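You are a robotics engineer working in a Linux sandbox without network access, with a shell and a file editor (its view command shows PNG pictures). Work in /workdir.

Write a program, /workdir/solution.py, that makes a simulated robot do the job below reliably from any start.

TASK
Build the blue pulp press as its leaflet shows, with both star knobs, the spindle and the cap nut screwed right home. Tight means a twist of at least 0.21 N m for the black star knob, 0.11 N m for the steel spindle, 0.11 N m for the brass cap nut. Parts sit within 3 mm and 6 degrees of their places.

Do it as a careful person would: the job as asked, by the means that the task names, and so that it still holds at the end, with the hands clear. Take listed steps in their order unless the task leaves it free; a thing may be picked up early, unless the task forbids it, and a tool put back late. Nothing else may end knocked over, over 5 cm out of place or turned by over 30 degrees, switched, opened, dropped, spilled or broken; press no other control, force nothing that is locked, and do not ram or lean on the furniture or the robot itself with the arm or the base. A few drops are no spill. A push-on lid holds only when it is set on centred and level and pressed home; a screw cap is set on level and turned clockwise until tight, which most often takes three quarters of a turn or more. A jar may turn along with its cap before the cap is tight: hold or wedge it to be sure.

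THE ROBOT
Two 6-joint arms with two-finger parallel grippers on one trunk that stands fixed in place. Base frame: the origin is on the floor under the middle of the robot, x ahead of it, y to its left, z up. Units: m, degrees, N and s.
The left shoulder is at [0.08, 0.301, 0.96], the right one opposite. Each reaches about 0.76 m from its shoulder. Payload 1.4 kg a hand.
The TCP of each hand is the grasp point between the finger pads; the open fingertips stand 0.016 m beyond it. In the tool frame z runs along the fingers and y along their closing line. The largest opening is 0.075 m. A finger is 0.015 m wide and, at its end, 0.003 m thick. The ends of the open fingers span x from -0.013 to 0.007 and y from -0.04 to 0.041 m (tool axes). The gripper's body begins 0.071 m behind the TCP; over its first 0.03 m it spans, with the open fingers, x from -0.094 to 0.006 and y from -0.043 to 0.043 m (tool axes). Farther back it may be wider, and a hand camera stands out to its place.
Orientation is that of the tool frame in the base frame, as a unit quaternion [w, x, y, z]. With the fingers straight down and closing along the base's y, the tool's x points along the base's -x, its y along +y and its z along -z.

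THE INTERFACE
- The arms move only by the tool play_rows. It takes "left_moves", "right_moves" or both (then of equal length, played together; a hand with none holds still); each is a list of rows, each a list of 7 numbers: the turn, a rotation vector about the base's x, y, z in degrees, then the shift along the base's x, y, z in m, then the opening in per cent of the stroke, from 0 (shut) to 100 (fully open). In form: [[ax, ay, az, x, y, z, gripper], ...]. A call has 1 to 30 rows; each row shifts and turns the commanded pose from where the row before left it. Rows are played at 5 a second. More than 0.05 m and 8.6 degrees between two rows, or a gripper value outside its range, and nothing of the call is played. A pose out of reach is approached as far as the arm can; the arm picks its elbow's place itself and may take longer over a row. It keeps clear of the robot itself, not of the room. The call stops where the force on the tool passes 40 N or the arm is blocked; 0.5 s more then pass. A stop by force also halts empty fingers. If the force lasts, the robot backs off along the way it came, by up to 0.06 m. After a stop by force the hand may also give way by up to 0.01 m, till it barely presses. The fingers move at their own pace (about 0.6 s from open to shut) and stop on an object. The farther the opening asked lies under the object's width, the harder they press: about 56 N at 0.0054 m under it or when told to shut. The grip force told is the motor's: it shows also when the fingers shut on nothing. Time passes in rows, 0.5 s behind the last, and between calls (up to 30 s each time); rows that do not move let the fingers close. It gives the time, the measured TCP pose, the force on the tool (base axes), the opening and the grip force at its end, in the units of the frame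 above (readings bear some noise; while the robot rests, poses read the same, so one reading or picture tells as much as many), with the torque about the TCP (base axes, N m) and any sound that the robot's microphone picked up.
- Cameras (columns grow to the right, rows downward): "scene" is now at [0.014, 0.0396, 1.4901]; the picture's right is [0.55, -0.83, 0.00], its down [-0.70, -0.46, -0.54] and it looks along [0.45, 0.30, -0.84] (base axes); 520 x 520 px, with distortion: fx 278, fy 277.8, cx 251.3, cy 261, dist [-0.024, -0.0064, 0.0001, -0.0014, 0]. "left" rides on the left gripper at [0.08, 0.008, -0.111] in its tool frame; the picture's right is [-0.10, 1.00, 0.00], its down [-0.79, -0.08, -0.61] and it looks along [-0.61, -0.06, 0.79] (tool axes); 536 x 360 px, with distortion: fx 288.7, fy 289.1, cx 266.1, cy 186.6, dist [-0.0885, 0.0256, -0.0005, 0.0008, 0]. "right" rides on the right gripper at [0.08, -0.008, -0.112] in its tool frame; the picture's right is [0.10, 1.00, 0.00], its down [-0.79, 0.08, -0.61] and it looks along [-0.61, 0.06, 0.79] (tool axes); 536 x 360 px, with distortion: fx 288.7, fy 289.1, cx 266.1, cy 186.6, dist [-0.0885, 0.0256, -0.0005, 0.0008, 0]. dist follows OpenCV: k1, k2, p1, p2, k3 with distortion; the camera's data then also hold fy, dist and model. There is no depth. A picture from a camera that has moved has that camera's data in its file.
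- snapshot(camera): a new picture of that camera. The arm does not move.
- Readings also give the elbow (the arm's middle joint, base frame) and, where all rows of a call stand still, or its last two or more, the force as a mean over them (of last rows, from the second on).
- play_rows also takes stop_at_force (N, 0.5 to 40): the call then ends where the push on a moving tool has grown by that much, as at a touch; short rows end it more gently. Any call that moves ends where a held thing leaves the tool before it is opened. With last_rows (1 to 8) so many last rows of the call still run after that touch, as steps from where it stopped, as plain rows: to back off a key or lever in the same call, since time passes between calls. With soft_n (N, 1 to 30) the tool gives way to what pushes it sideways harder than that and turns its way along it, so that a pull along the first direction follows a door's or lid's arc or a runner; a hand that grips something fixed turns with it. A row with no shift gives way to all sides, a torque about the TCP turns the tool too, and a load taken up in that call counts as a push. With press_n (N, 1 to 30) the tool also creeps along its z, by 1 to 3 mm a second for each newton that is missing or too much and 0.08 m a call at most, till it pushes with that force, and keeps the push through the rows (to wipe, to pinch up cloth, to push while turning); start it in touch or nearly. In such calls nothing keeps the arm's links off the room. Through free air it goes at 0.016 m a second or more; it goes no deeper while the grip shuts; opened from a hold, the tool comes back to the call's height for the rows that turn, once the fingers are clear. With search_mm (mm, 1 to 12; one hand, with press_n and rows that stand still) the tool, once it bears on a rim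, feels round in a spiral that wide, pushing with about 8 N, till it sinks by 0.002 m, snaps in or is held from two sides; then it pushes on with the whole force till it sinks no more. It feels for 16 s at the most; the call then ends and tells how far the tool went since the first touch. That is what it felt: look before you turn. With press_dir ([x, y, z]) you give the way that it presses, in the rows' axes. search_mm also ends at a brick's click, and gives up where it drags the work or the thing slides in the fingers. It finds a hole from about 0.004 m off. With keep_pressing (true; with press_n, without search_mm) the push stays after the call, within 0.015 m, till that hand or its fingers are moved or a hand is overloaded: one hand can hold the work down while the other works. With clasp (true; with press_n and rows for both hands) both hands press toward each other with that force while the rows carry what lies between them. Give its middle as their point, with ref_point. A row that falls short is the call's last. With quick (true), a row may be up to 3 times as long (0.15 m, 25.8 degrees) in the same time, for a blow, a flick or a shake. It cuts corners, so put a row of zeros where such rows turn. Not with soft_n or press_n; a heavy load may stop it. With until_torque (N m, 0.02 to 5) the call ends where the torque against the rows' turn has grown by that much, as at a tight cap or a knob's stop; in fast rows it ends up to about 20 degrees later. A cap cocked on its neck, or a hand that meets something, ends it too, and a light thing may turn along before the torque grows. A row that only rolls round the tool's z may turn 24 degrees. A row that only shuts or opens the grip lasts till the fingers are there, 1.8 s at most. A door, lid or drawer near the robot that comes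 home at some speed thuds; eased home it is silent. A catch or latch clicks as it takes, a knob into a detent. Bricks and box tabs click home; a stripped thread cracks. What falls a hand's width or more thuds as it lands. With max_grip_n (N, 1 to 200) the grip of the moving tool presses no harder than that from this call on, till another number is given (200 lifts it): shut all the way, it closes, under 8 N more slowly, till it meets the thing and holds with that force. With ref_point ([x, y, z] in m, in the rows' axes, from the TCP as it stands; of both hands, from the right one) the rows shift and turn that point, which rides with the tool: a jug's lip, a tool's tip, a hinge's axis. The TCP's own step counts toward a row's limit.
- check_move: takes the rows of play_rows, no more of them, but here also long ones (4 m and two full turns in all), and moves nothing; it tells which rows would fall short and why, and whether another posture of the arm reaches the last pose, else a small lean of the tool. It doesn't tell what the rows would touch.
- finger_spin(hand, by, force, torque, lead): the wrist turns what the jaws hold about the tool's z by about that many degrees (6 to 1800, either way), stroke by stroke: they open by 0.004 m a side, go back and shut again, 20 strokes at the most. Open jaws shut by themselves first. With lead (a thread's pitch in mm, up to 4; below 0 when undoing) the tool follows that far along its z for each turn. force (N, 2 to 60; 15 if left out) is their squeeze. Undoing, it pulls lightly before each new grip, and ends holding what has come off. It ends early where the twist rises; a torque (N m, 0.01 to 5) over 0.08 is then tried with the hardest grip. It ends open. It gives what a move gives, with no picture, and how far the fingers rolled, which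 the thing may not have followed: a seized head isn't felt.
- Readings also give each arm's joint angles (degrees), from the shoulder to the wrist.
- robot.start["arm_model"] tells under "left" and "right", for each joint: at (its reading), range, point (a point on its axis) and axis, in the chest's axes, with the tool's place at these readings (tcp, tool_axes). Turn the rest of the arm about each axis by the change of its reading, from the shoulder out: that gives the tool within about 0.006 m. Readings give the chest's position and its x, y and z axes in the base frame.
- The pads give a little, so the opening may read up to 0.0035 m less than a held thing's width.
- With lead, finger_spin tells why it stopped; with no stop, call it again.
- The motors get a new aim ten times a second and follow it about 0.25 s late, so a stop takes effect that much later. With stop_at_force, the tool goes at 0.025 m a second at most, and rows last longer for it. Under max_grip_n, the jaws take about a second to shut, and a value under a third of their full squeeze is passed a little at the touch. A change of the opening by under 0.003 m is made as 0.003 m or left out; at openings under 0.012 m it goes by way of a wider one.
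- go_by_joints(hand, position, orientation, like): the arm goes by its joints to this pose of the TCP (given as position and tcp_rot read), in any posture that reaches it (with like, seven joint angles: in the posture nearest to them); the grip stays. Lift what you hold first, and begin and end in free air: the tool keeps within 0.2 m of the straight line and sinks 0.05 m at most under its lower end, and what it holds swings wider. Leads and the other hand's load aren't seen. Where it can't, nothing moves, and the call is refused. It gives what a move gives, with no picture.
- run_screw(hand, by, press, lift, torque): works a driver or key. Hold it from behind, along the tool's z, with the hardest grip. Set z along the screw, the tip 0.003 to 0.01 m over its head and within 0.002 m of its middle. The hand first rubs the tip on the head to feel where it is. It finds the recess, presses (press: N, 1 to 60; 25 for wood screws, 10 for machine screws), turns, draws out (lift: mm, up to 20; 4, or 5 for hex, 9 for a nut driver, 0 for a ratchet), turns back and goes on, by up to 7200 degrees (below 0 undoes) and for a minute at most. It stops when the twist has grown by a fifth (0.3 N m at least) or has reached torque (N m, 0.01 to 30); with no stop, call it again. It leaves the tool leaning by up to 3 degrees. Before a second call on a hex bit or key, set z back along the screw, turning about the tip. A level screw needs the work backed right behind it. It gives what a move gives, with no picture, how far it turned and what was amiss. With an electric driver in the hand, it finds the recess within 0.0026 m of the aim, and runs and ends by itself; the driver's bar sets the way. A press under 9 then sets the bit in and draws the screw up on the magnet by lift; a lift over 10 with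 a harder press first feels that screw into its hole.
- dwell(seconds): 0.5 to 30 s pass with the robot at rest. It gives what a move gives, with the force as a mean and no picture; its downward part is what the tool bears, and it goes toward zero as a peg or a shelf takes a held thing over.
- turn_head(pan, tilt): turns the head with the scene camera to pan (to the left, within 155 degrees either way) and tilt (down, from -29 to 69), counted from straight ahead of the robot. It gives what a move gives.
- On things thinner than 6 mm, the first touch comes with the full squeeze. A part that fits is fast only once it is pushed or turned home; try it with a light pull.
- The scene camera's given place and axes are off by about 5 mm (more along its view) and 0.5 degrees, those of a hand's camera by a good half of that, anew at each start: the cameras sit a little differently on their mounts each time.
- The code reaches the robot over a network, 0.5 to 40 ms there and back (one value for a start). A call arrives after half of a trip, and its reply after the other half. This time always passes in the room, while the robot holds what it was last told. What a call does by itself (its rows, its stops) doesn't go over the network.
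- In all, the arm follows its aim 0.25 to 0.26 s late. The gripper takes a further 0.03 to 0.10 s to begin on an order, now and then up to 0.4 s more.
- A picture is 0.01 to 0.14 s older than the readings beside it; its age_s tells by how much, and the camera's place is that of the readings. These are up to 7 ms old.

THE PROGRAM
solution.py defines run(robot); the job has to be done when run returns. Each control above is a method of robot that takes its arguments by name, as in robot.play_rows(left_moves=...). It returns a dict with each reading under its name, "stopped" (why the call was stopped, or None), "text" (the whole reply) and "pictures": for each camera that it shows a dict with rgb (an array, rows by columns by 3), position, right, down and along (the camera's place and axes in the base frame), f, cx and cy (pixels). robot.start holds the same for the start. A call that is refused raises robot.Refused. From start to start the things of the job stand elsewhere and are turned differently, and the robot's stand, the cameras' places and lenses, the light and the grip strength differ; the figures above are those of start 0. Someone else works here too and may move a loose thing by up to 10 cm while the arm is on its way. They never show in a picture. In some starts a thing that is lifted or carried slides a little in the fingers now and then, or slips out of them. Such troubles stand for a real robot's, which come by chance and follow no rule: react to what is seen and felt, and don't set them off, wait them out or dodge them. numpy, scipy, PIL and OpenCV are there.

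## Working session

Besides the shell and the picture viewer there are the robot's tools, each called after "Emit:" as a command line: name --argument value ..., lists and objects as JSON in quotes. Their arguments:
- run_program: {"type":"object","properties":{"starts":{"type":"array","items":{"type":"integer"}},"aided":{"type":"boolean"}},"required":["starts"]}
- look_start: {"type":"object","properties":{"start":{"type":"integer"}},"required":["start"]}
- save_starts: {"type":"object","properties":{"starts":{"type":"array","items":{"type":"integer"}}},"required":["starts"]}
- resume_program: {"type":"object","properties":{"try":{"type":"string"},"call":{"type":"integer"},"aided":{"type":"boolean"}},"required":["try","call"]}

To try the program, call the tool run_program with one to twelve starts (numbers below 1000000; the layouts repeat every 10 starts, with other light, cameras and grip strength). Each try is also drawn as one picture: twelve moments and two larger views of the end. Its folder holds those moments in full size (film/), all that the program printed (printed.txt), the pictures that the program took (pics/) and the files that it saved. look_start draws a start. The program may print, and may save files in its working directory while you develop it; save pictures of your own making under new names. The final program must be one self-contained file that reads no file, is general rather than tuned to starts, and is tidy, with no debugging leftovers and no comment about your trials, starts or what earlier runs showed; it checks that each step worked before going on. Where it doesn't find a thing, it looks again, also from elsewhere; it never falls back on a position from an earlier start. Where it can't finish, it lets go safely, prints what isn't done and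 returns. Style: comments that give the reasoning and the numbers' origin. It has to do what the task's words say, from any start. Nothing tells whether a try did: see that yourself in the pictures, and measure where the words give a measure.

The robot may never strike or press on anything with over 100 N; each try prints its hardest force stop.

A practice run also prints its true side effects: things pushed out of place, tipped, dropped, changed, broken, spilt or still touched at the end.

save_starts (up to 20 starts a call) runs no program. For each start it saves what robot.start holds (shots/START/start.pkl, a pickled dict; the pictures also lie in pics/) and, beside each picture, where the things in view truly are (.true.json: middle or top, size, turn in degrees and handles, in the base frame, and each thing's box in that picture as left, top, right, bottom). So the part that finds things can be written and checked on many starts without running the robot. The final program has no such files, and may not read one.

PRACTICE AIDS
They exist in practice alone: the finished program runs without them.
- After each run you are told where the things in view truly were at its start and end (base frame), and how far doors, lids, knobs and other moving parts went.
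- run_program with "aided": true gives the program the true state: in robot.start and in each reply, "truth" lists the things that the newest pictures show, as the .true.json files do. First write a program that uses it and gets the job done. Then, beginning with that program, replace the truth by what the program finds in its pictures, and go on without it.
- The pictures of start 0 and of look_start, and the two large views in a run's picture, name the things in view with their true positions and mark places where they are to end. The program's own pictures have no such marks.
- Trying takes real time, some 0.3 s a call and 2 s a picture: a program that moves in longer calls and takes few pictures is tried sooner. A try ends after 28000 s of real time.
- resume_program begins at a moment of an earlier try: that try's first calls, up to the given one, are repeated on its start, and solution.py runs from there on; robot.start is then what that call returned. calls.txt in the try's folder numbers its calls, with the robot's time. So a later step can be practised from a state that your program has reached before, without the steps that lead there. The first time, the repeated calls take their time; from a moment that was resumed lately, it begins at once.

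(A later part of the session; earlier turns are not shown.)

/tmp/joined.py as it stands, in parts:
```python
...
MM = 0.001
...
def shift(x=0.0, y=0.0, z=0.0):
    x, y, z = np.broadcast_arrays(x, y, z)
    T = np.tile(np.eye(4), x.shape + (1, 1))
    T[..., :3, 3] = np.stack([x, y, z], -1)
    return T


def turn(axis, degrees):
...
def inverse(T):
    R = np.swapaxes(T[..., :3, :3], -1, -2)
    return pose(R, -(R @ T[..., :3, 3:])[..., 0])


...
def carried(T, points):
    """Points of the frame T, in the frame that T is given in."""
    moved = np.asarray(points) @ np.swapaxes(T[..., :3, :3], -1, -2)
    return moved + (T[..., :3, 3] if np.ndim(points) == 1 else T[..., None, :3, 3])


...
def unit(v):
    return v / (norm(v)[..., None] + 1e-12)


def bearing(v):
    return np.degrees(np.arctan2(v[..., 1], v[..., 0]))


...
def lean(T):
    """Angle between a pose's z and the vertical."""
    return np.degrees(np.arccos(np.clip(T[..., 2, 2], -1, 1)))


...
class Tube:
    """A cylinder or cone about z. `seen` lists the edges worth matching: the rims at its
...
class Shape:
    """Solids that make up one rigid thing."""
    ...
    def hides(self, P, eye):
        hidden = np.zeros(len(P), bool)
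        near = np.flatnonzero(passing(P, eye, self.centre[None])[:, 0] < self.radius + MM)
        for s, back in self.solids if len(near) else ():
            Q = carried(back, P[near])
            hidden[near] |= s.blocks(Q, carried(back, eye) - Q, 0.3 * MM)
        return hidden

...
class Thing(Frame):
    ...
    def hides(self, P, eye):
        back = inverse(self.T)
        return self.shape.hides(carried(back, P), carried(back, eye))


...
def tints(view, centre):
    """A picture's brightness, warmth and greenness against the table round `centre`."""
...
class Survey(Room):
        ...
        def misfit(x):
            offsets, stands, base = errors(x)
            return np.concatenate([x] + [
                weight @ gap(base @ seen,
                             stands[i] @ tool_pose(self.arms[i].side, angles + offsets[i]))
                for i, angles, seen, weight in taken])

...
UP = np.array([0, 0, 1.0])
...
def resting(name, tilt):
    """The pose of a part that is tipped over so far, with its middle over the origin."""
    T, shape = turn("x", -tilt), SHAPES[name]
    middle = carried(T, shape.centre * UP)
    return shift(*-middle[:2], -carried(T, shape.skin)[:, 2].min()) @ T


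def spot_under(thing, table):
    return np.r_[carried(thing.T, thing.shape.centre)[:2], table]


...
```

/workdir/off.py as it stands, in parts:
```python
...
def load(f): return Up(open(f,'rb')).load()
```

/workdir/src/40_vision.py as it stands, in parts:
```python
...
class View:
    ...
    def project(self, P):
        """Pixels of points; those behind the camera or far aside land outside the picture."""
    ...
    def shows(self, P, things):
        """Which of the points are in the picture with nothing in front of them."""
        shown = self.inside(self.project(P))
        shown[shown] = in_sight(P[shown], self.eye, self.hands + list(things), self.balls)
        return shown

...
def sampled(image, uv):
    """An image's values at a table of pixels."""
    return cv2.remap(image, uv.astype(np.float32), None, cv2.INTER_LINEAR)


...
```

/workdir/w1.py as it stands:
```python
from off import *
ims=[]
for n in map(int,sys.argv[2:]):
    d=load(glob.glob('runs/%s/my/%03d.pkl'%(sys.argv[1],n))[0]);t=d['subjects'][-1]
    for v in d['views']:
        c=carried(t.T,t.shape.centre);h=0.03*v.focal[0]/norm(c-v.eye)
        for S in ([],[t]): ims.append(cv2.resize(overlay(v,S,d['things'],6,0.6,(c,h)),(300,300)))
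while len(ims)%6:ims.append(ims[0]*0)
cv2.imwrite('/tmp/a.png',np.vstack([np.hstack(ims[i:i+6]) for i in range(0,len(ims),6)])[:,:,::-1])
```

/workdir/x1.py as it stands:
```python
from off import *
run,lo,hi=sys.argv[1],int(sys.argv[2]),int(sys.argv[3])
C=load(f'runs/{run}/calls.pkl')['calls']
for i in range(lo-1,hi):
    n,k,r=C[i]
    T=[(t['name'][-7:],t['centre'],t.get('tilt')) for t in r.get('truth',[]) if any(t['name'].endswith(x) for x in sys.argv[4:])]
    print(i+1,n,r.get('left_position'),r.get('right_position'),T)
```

```bash
cd /workdir && python3 w1.py 029_start141 140 150 151 189 190 224 226 240 271 272 291 294 296 297 141; for c in 1641 1829 1839 1942 2591; do python3 x1.py 029_start141 $c $c nut; done
```

```text
1641 snapshot None None [('cap nut', [0.357, 0.117, 0.751], 131)]
1829 snapshot None None [('cap nut', [0.338, -0.003, 0.751], 131)]
1839 snapshot None None [('cap nut', [0.338, -0.003, 0.751], 131)]
1942 snapshot None None [('cap nut', [0.349, 0.0, 0.75], 180)]
2591 snapshot None None [('cap nut', [0.577, 0.06, 0.752], 90)]
```

View /tmp/a.png

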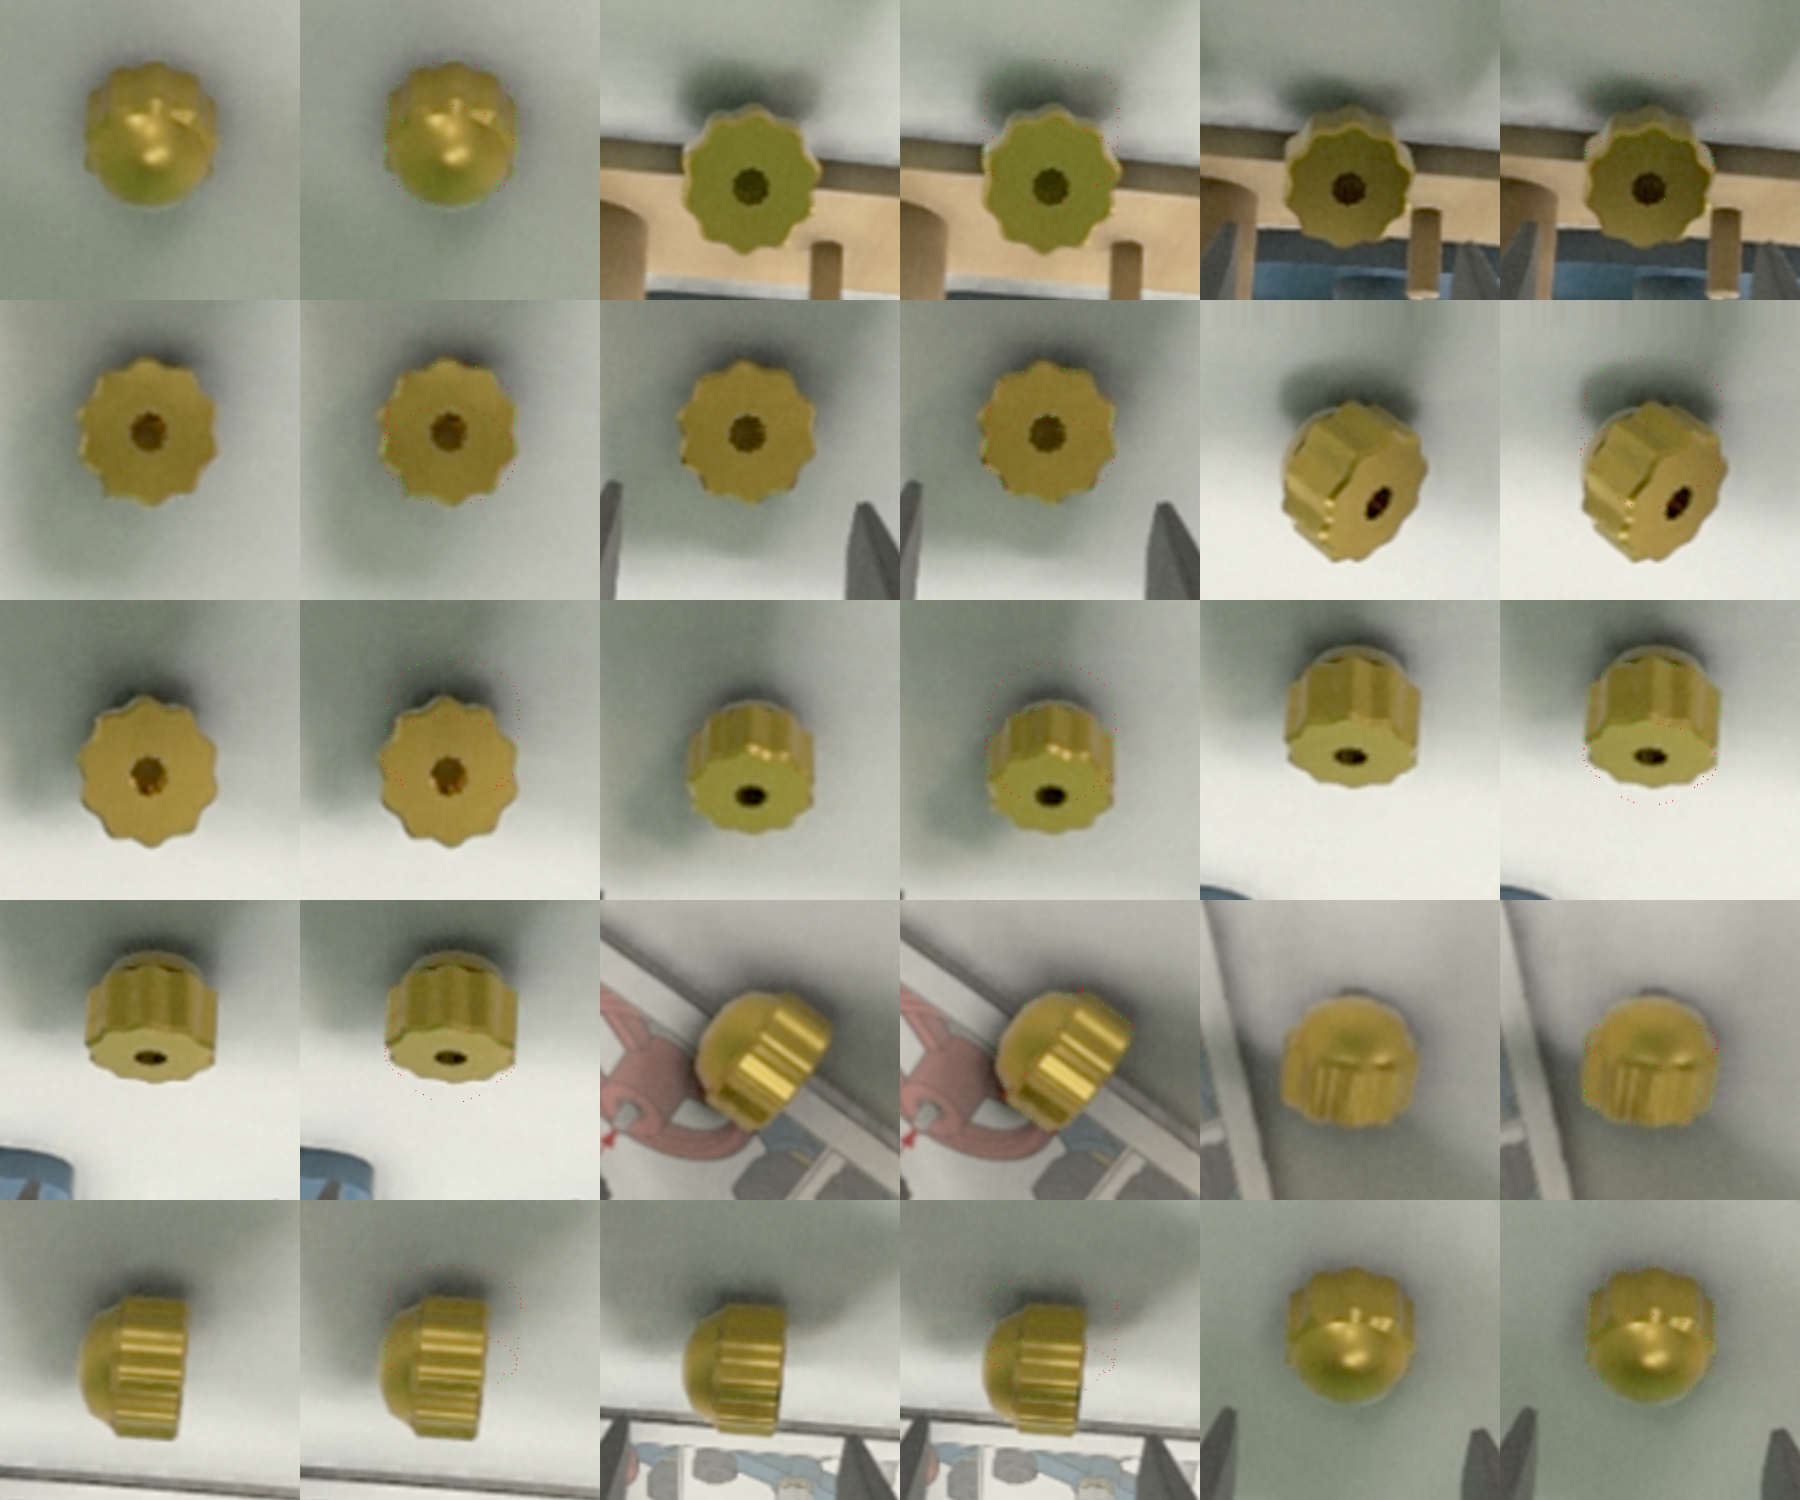

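```bash
cd /workdir && sed -n 1,58p src/40_vision.py; cat > x6.py <<'E'
from off import *
import re
def orient(views,tintss,nut,things,table):
    spot=spot_under(nut,table)
    poses=[shift(*spot)@turn('z',yaw)@resting('nut',tilt) for tilt in (0,90,131,180) for yaw in range(0,360,10 if tilt%180 else 360)]
    bore=Shape(Tube(-1,0,3.2));misfit=np.zeros(len(poses));ims=[]
    a,b=np.mgrid[-20:21,-20:21]*MM
    middle=spot+0.011*UP
    for view,tint in zip(views,tintss):
        along=unit(middle-view.eye);aside=unit(np.cross(along,view.camera.T[:3,1]))
        P=middle+np.outer(a,aside)+np.outer(b,np.cross(along,aside))
        if view.shows(middle+(P[::20]-middle)*0.7+0.015*unit(view.eye-middle),things).mean()<0.8:continue
        seen=sampled(tint,view.project(P).reshape(41,41,2))
        brass=np.float32(np.clip((seen[...,1]-0.3)/0.4,0,1)*np.clip(seen[...,2]/0.14,0,1))
        level=np.average(seen[...,0],weights=brass+1e-6)
        brass*=np.clip(4*seen[...,0]/level-2,-1,1).astype(np.float32)
        behind=P+0.03*unit(P-view.eye);ts=[]
        for k,T in enumerate(poses):
            Q,eye=carried(inverse(T),behind),carried(inverse(T),view.eye)
            t=np.float32(nut.shape.hides(Q,eye)-2.0*(bore.hides(Q,eye)&(eye[2]<0))).reshape(41,41);t=cv2.GaussianBlur(t,(0,0),0.7);ts.append(t)
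            misfit[k]+=cv2.matchTemplate(brass,t[4:-4,4:-4],cv2.TM_SQDIFF).min()
        ims.append((brass,ts))
    k=misfit.argmin()
    return poses,misfit,[np.hstack([b,ts[k]]) for b,ts in ims]
if __name__=='__main__':
  rows=[]
  for run,ids in [('029_start141',g) for g in [(140,141),(150,151),(143,145),(147,149),(189,190),(224,225),(226,227),(240,241),(271,272),(289,290,291),(292,293,294),(295,296,297),(288,),(289,),(292,),(295,)]]:
    D=[load(f'runs/{run}/my/{n:03d}.pkl') for n in ids];d=D[-1]
    if ids==(143,145):d=load(f'runs/{run}/my/149.pkl')
    if ids==(288,):d=load(f'runs/{run}/my/289.pkl')
    nut=d['subjects'][-1];things=[t for t in d['things'] if t.name!='nut'];views=[x['views'][0] for x in D]
    table=[t for t in things if t.name=='base'][0].T[2,3]
    t0=time.time()
    poses,m,ims=orient(views,[tints(v,spot_under(nut,table)) for v in views],nut,things,table)
    L=np.array([round(lean(T)) for T in poses]);k=m.argmin()
    tr=[t.get('tilt') for t in d['truth'] if t['name'].endswith('nut')]
    flip=[m[j] for j in range(len(m)) if L[j]==L[k] and poses[j][:3,2]@poses[k][:3,2]<0.5]
    print(ids,len(ims),'true',tr,'->',L[k],round(bearing(poses[k][:3,2])),{int(l):round(m[L==l].min()) for l in np.unique(L)},'flip',round(min(flip,default=0)),round(time.time()-t0,1))
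    while len(ims)<3:ims.append(np.zeros((41,82)))
    rows.append(np.hstack(ims))
  im=np.hstack([np.vstack(rows[:8]),np.vstack(rows[8:])])
  cv2.imwrite('/tmp/a.png',cv2.resize(np.uint8(127+127*im),None,fx=3,fy=3,interpolation=cv2.INTER_NEAREST))
E
python3 x6.py
```

```text
# --------------------------------------------------------------------------- pictures

class View:
    """A picture, the frame of its camera, and the hands and arms that stood in its way."""

    def __init__(self, picture, camera, hands, balls):
        self.rgb, self.camera, self.hands, self.balls = picture["rgb"], camera, hands, balls
        self.focal = np.array([picture["f"], picture["fy"]])
        self.middle = np.array([picture["cx"], picture["cy"]])
        self.lens = picture["dist"]
        self.size = np.array(self.rgb.shape[1::-1])
        self.slope = slopes(self.rgb)

    @property
    def eye(self):
        return self.camera.T[:3, 3]

    def project(self, P):
        """Pixels of points; those behind the camera or far aside land outside the picture."""
        C = carried(inverse(self.camera.T), P)
        xy = C[..., :2] / np.maximum(C[..., 2:], 1e-6)
        x, y, rr = xy[..., 0], xy[..., 1], np.square(xy).sum(-1)
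        k1, k2, p1, p2, k3 = self.lens
        bent = (xy * (1 + rr * (k1 + rr * (k2 + rr * k3)))[..., None]
                + np.stack([2 * p1 * x * y + p2 * (rr + 2 * x * x),
                            2 * p2 * x * y + p1 * (rr + 2 * y * y)], -1))
        return np.where((rr < 2.2)[..., None], bent * self.focal + self.middle, -99.0)

    def inside(self, uv):
        return ((uv > 3) & (uv < self.size - 4)).all(-1)

    def shows(self, P, things):
        """Which of the points are in the picture with nothing in front of them."""
        shown = self.inside(self.project(P))
        shown[shown] = in_sight(P[shown], self.eye, self.hands + list(things), self.balls)
        return shown

    def edges(self, thing, things):
        """A thing's visible edge points, their pixels, the normals there, and how much each
        counts: samples that lie within 3 px of each other tell nothing new."""
        T = thing.T
        P, tangent = thing.shape.edges(carried(inverse(T), self.eye))
        P, tangent = carried(T, P), tangent @ T[:3, :3].T
        shown = self.shows(P, things)
        P, tangent = P[shown], tangent[shown]
        uv = self.project(P)
        along = (self.project(P + 0.1 * EDGE_STEP * tangent) - uv) * 10
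        return P, uv, unit(along)[:, ::-1] * [-1, 1], np.minimum(norm(along) / 3, 1)

    def contrast(self, uv, normal):
        """The colour's slope across and along the expected edges."""
        gx, gy = (sampled(g, uv) for g in self.slope)
        nx, ny = normal[..., :1], normal[..., 1:]
        return norm(gx * nx + gy * ny), norm(gx * ny - gy * nx)

    def match(self, uv, normal, reach):
(140, 141) 2 true [0] -> 0 0 {0: 36, 90: 107, 131: 133, 180: 162} flip 0 0.2
(150, 151) 2 true [130] -> 131 90 {0: 771, 90: 358, 131: 152, 180: 501} flip 404 0.2
(143, 145) 2 true [130] -> 131 90 {0: 204, 90: 139, 131: 100, 180: 277} flip 214 0.2
(147, 149) 1 true [130] -> 131 90 {0: 70, 90: 115, 131: 27, 180: 146} flip 112 0.1
(189, 190) 2 true [131] -> 131 20 {0: 235, 90: 313, 131: 62, 180: 434} flip 381 0.2
(224, 225) 2 true [131] -> 90 -170 {0: 454, 90: 193, 131: 301, 180: 351} flip 258 0.2
(226, 227) 2 true [131] -> 131 0 {0: 500, 90: 174, 131: 88, 180: 265} flip 197 0.2
(240, 241) 2 true [180] -> 180 90 {0: 387, 90: 157, 131: 191, 180: 86} flip 0 0.2
(271, 272) 2 true [180] -> 0 0 {0: 152, 90: 328, 131: 297, 180: 372} flip 0 0.2
(289, 290, 291) 3 true [90] -> 90 -90 {0: 330, 90: 129, 131: 210, 180: 374} flip 231 0.3
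(292, 293, 294) 3 true [90] -> 90 -100 {0: 203, 90: 73, 131: 199, 180: 365} flip 147 0.3
(295, 296, 297) 3 true [90] -> 90 -90 {0: 343, 90: 71, 131: 214, 180: 390} flip 217 0.3
(288,) 1 true [90] -> 90 -90 {0: 119, 90: 54, 131: 72, 180: 142} flip 74 0.1
(289,) 1 true [90] -> 90 -90 {0: 119, 90: 54, 131: 72, 180: 142} flip 74 0.1
(292,) 1 true [90] -> 90 -100 {0: 78, 90: 26, 131: 64, 180: 144} flip 58 0.1
(295,) 1 true [90] -> 90 -90 {0: 56, 90: 20, 131: 50, 180: 141} flip 51 0.1
```

View /tmp/a.png

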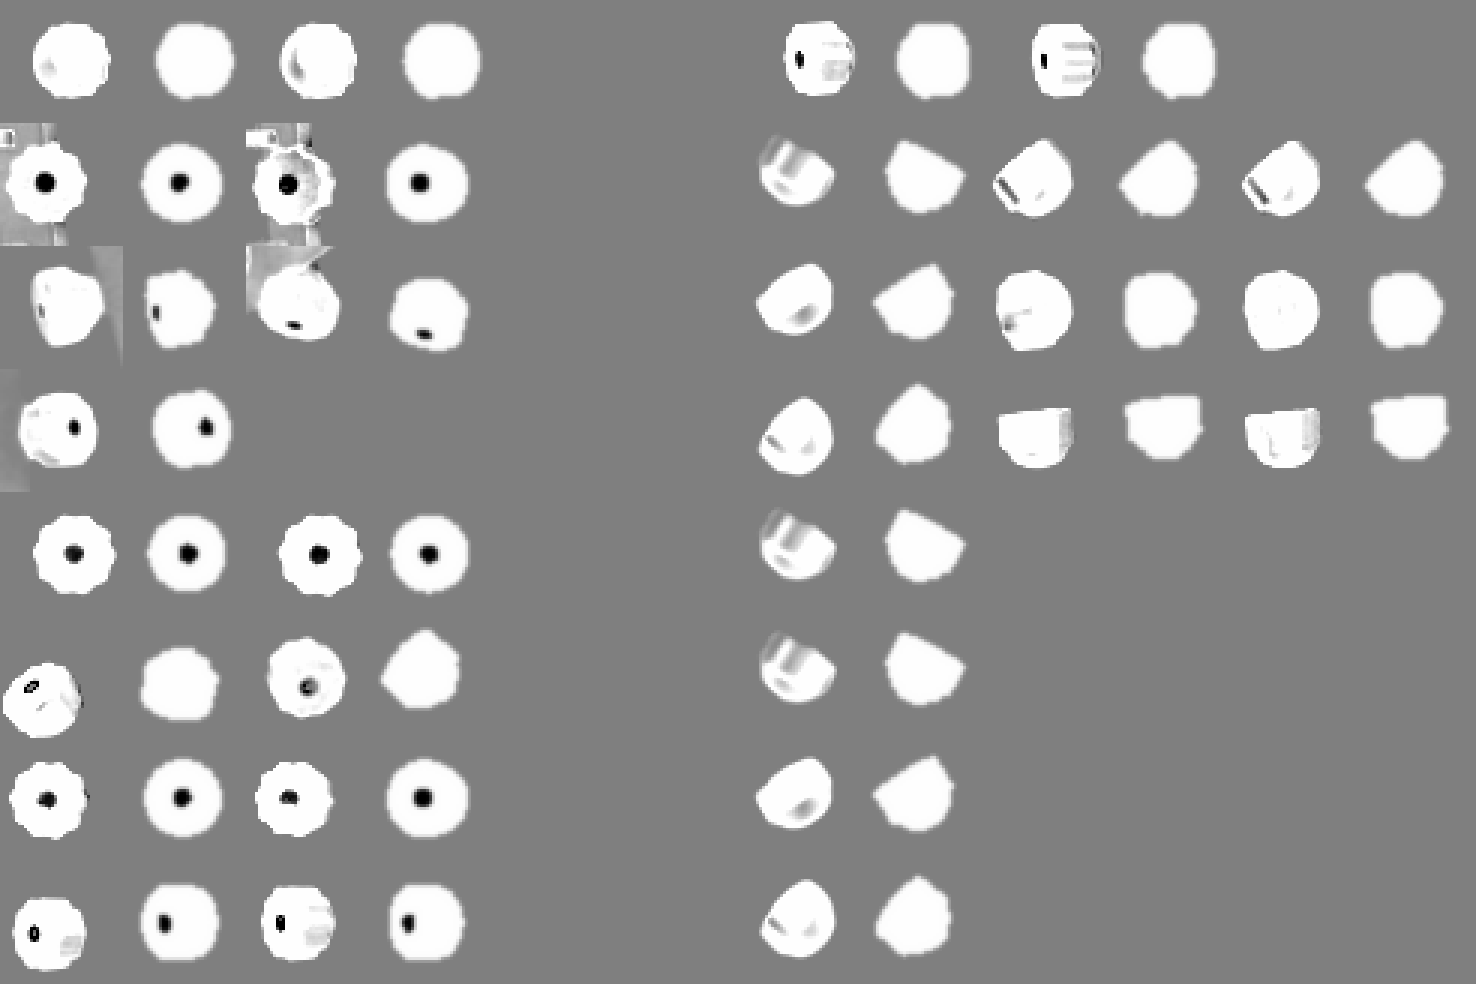

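```bash
cd /workdir && sed -i 's/np.mgrid\[-20:21,-20:21\]/np.mgrid[-24:25,-24:25]/; s/reshape(41,41/reshape(49,49/g; s/t\[4:-4,4:-4\]/t[7:-7,7:-7]/; s/np.zeros((41,82))/np.zeros((49,98))/; s/(P\[::20\]-middle)\*0.7/(P[::20]-middle)*0.6/' x6.py && sed -i 's/return poses,misfit,\[np.hstack(\[b,ts\[k\]\])/return poses,misfit,[np.hstack([b,ts[k if os.environ.get("K") is None else -1]])/' x6.py && K=1 python3 x6.py
```

```text
(140, 141) 2 true [0] -> 0 0 {0: 37, 90: 38, 131: 129, 180: 139} flip 0 0.2
(150, 151) 2 true [130] -> 131 90 {0: 587, 90: 386, 131: 193, 180: 539} flip 449 0.2
(143, 145) 2 true [130] -> 131 90 {0: 161, 90: 152, 131: 113, 180: 292} flip 226 0.2
(147, 149) 1 true [130] -> 131 90 {0: 73, 90: 114, 131: 28, 180: 149} flip 115 0.1
(189, 190) 2 true [131] -> 131 20 {0: 238, 90: 238, 131: 62, 180: 330} flip 350 0.2
(224, 225) 2 true [131] -> 90 180 {0: 262, 90: 156, 131: 211, 180: 256} flip 228 0.2
(226, 227) 2 true [131] -> 131 0 {0: 232, 90: 174, 131: 88, 180: 265} flip 197 0.2
(240, 241) 2 true [180] -> 180 90 {0: 157, 90: 154, 131: 191, 180: 86} flip 0 0.2
(271, 272) 2 true [180] -> 180 90 {0: 152, 90: 187, 131: 173, 180: 122} flip 0 0.2
(289, 290, 291) 3 true [90] -> 90 -90 {0: 257, 90: 129, 131: 210, 180: 374} flip 231 0.3
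(292, 293, 294) 3 true [90] -> 90 -100 {0: 144, 90: 73, 131: 199, 180: 365} flip 153 0.3
(295, 296, 297) 3 true [90] -> 90 -90 {0: 232, 90: 71, 131: 214, 180: 390} flip 217 0.3
(288,) 1 true [90] -> 90 -90 {0: 120, 90: 54, 131: 72, 180: 142} flip 75 0.1
(289,) 1 true [90] -> 90 -90 {0: 120, 90: 54, 131: 72, 180: 142} flip 75 0.1
(292,) 1 true [90] -> 90 -100 {0: 78, 90: 26, 131: 64, 180: 144} flip 58 0.1
(295,) 1 true [90] -> 90 -90 {0: 56, 90: 20, 131: 50, 180: 141} flip 51 0.1
```

View /tmp/a.png

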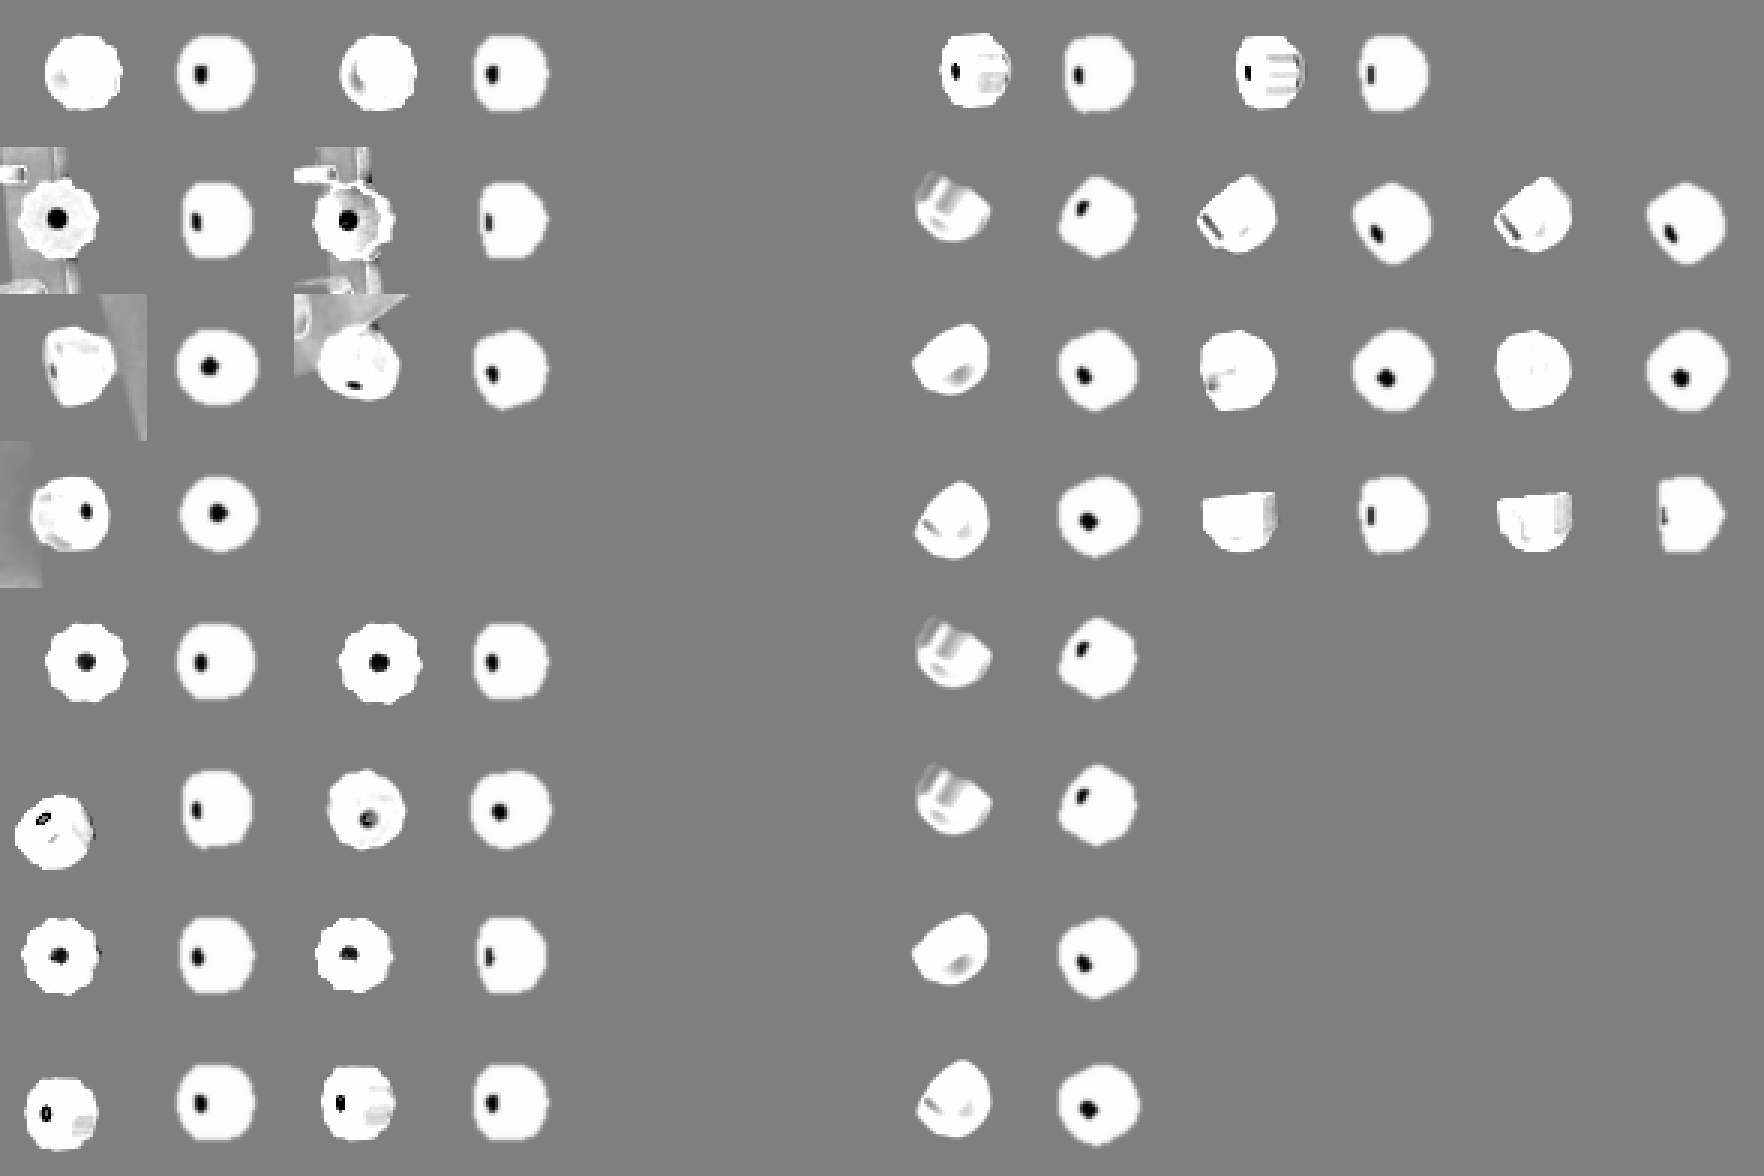

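```bash
cd /workdir && ls ds | head -30; cat dsu.py; cat ed.py; cat tb4.py | head -40; ls runs/029_start140/my/at*; cat dev/t_go.py dev/cfg.py
```

```text
0000.pkl
0001.pkl
0002.pkl
0003.pkl
0004.pkl
0005.pkl
0006.pkl
0007.pkl
0008.pkl
0009.pkl
0010.pkl
0011.pkl
0012.pkl
0013.pkl
0014.pkl
0015.pkl
0016.pkl
0017.pkl
0018.pkl
0019.pkl
0020.pkl
0021.pkl
0022.pkl
0023.pkl
0024.pkl
0025.pkl
0026.pkl
0027.pkl
0028.pkl
0029.pkl
from off import *
IDX=pickle.load(open('/workdir/ds/index.pkl','rb'))
def item(i):
    o=load('/workdir/ds/%04d.pkl'%i);v=View.__new__(View)
    v.rgb,v.camera,v.focal,v.middle,v.lens,v.balls=o['rgb'],Frame(o['cam']),o['focal'],o['middle'],o['lens'],o['balls']
    v.size=np.array(v.rgb.shape[1::-1]);v.slope=slopes(v.rgb);v.hands=[TRUNK]+[Thing('hand',s,T) for s,T in o['hands']]
    o['view']=v;o['things']=[Thing(n,SHAPES[n],T) for n,T in o['things']];return o
def lie(c,yaw): return shift(*c)@turn('z',yaw+0.)@turn('y',90)@at(z=-43)
def sub(f,a,b,n=1):
    import glob
    f=glob.glob('/workdir/src/'+f+'*')[0] if f[0].isdigit() else '/workdir/'+f
    s=open(f).read();assert s.count(a)==n,(f,a,s.count(a));open(f,'w').write(s.replace(a,b))
from mock import *
import solution as S
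S.START=60;S.say=print;exec(open('dev/t_drop.py').read(),S.__dict__);S.DROP.update({60:dict(pillar=(90,.06),knob=(130,.06),basket=(90,.07))});S.SEATLOSS.update({60:['wheel']})
os.environ['K']='mishap,at seat'
_g=S.Arm.grip
s=job(0);s.screw=lambda *a:None
_lf=S.let_fall
def lf(s,arm): s.robot.width=0;_lf(s,arm)
S.let_fall=lf
def again(s,t): t.parent=None;t.T=shift(*spot_under(t,s.table))@resting(t.name,TUMBLES.get(t.name,[0])[0]);print('AGAIN',t.name)
S.Survey.find_again=again
S.Survey.place_view=lambda s,v:v
J.advance=Job.advance;S.Job.persevere=S._persevere;s.build();s.finish();print(s.placed)
runs/029_start140/my/at109.pkl
runs/029_start140/my/at1124.pkl
runs/029_start140/my/at1173.pkl
runs/029_start140/my/at152.pkl
runs/029_start140/my/at1604.pkl
runs/029_start140/my/at198.pkl
runs/029_start140/my/at266.pkl
runs/029_start140/my/at318.pkl
runs/029_start140/my/at357.pkl
runs/029_start140/my/at401.pkl
runs/029_start140/my/at464.pkl
runs/029_start140/my/at69.pkl
runs/029_start140/my/at710.pkl
runs/029_start140/my/at918.pkl
_advance=Job.advance
def advance(s,thing,seat):
    r=_advance(s,thing,seat)
    if r: say('   truth',truth_of(s,thing.name));checkpoint(s,thing.name)
    if r and thing.name==STRESS.get(START): STRESS.pop(START);stress(s,thing,seat,np.arange(2,40,2.5))
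    return r
Job.advance=advance
def stress(s,thing,seat,levels):
    arm,grasp,spins=s.plan_strokes(thing,seat)
    s.surround(arm,thing,grasp,spins[0]-bearing((inverse(seat.T)@thing.T)[:3,0]),0.014)
    axis=pose(seat.T[:3,:3],thing.T[:3,3]);arm.grip(0,56);T0=arm.hand.T;k=arm.name
    try:
      for a in levels:
        q=arm.joints(axis@grasp.tool(spins[0]-a));arm.play(arm.aims_along([q]),3);r=s.robot.last
        say('   stress',a,'turned',round(-bearing((arm.hand.T@inverse(T0))[:3,0]),1),'M',r[k+'_moment'],'F',r[k+'_ft_force'],'w',arm.opening)
    except Halted:pass
    arm.relax();arm.grip(grasp.gape(.014));s.eye_on(arm,thing,1);say('   truth',truth_of(s,thing.name),truth_of(s,'base'));arm.rise(.045)
_screw=Screwing.screw
def screw(s,thing,seat):
    say('   truth before',truth_of(s,thing.name));_screw(s,thing,seat)
Screwing.screw=screw
_check=Handling.check_seat
def check_seat(s,arms,thing,seat,rise):
    try:_check(s,arms,thing,seat,rise)
    except Mishap as e:
        say('   truth',truth_of(s,thing.name));raise
Handling.check_seat=check_seat
_order=Job.order
Job.order=lambda s:[x for x in _order(s) if x[0].name not in SKIP.get(START,())]
_eye=Handling.eye_on
def eye_on(s,arm,thing,reach):
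    r=_eye(s,arm,thing,reach)
    if thing.parent or thing.name=='spindle': say('   true',truth_of(s,thing.name))
    return r
Handling.eye_on=eye_on
_again=Survey.find_again
def find_again(s,thing):
    try:_again(s,thing)
    finally:say('   truth',truth_of(s,thing.name),'believed',carried(thing.T,thing.shape.centre).round(3).tolist())
Survey.find_again=find_again
def run(robot):
    R=Tap(robot);s=None
    try:
        s=Job(R);V=s.survey()
        dump(dict(s=s,V=V,truth=list(R.truth.values()),moves=MOVES),'log.pkl');checkpoint(s,'survey')
        say([(t.name,t.T[:3,3].round(3).tolist()) for t in s.things])
        s.build()
    except Done as e:say('done',e)
    except Exception: say(traceback.format_exc())
    try: s.finish()
    except Exception: say(traceback.format_exc())
    dump(dict(moves=MOVES,calls=R.calls),'calls.pkl')
LIMIT[0]=12000
SKIP={}
STRESS={}
```

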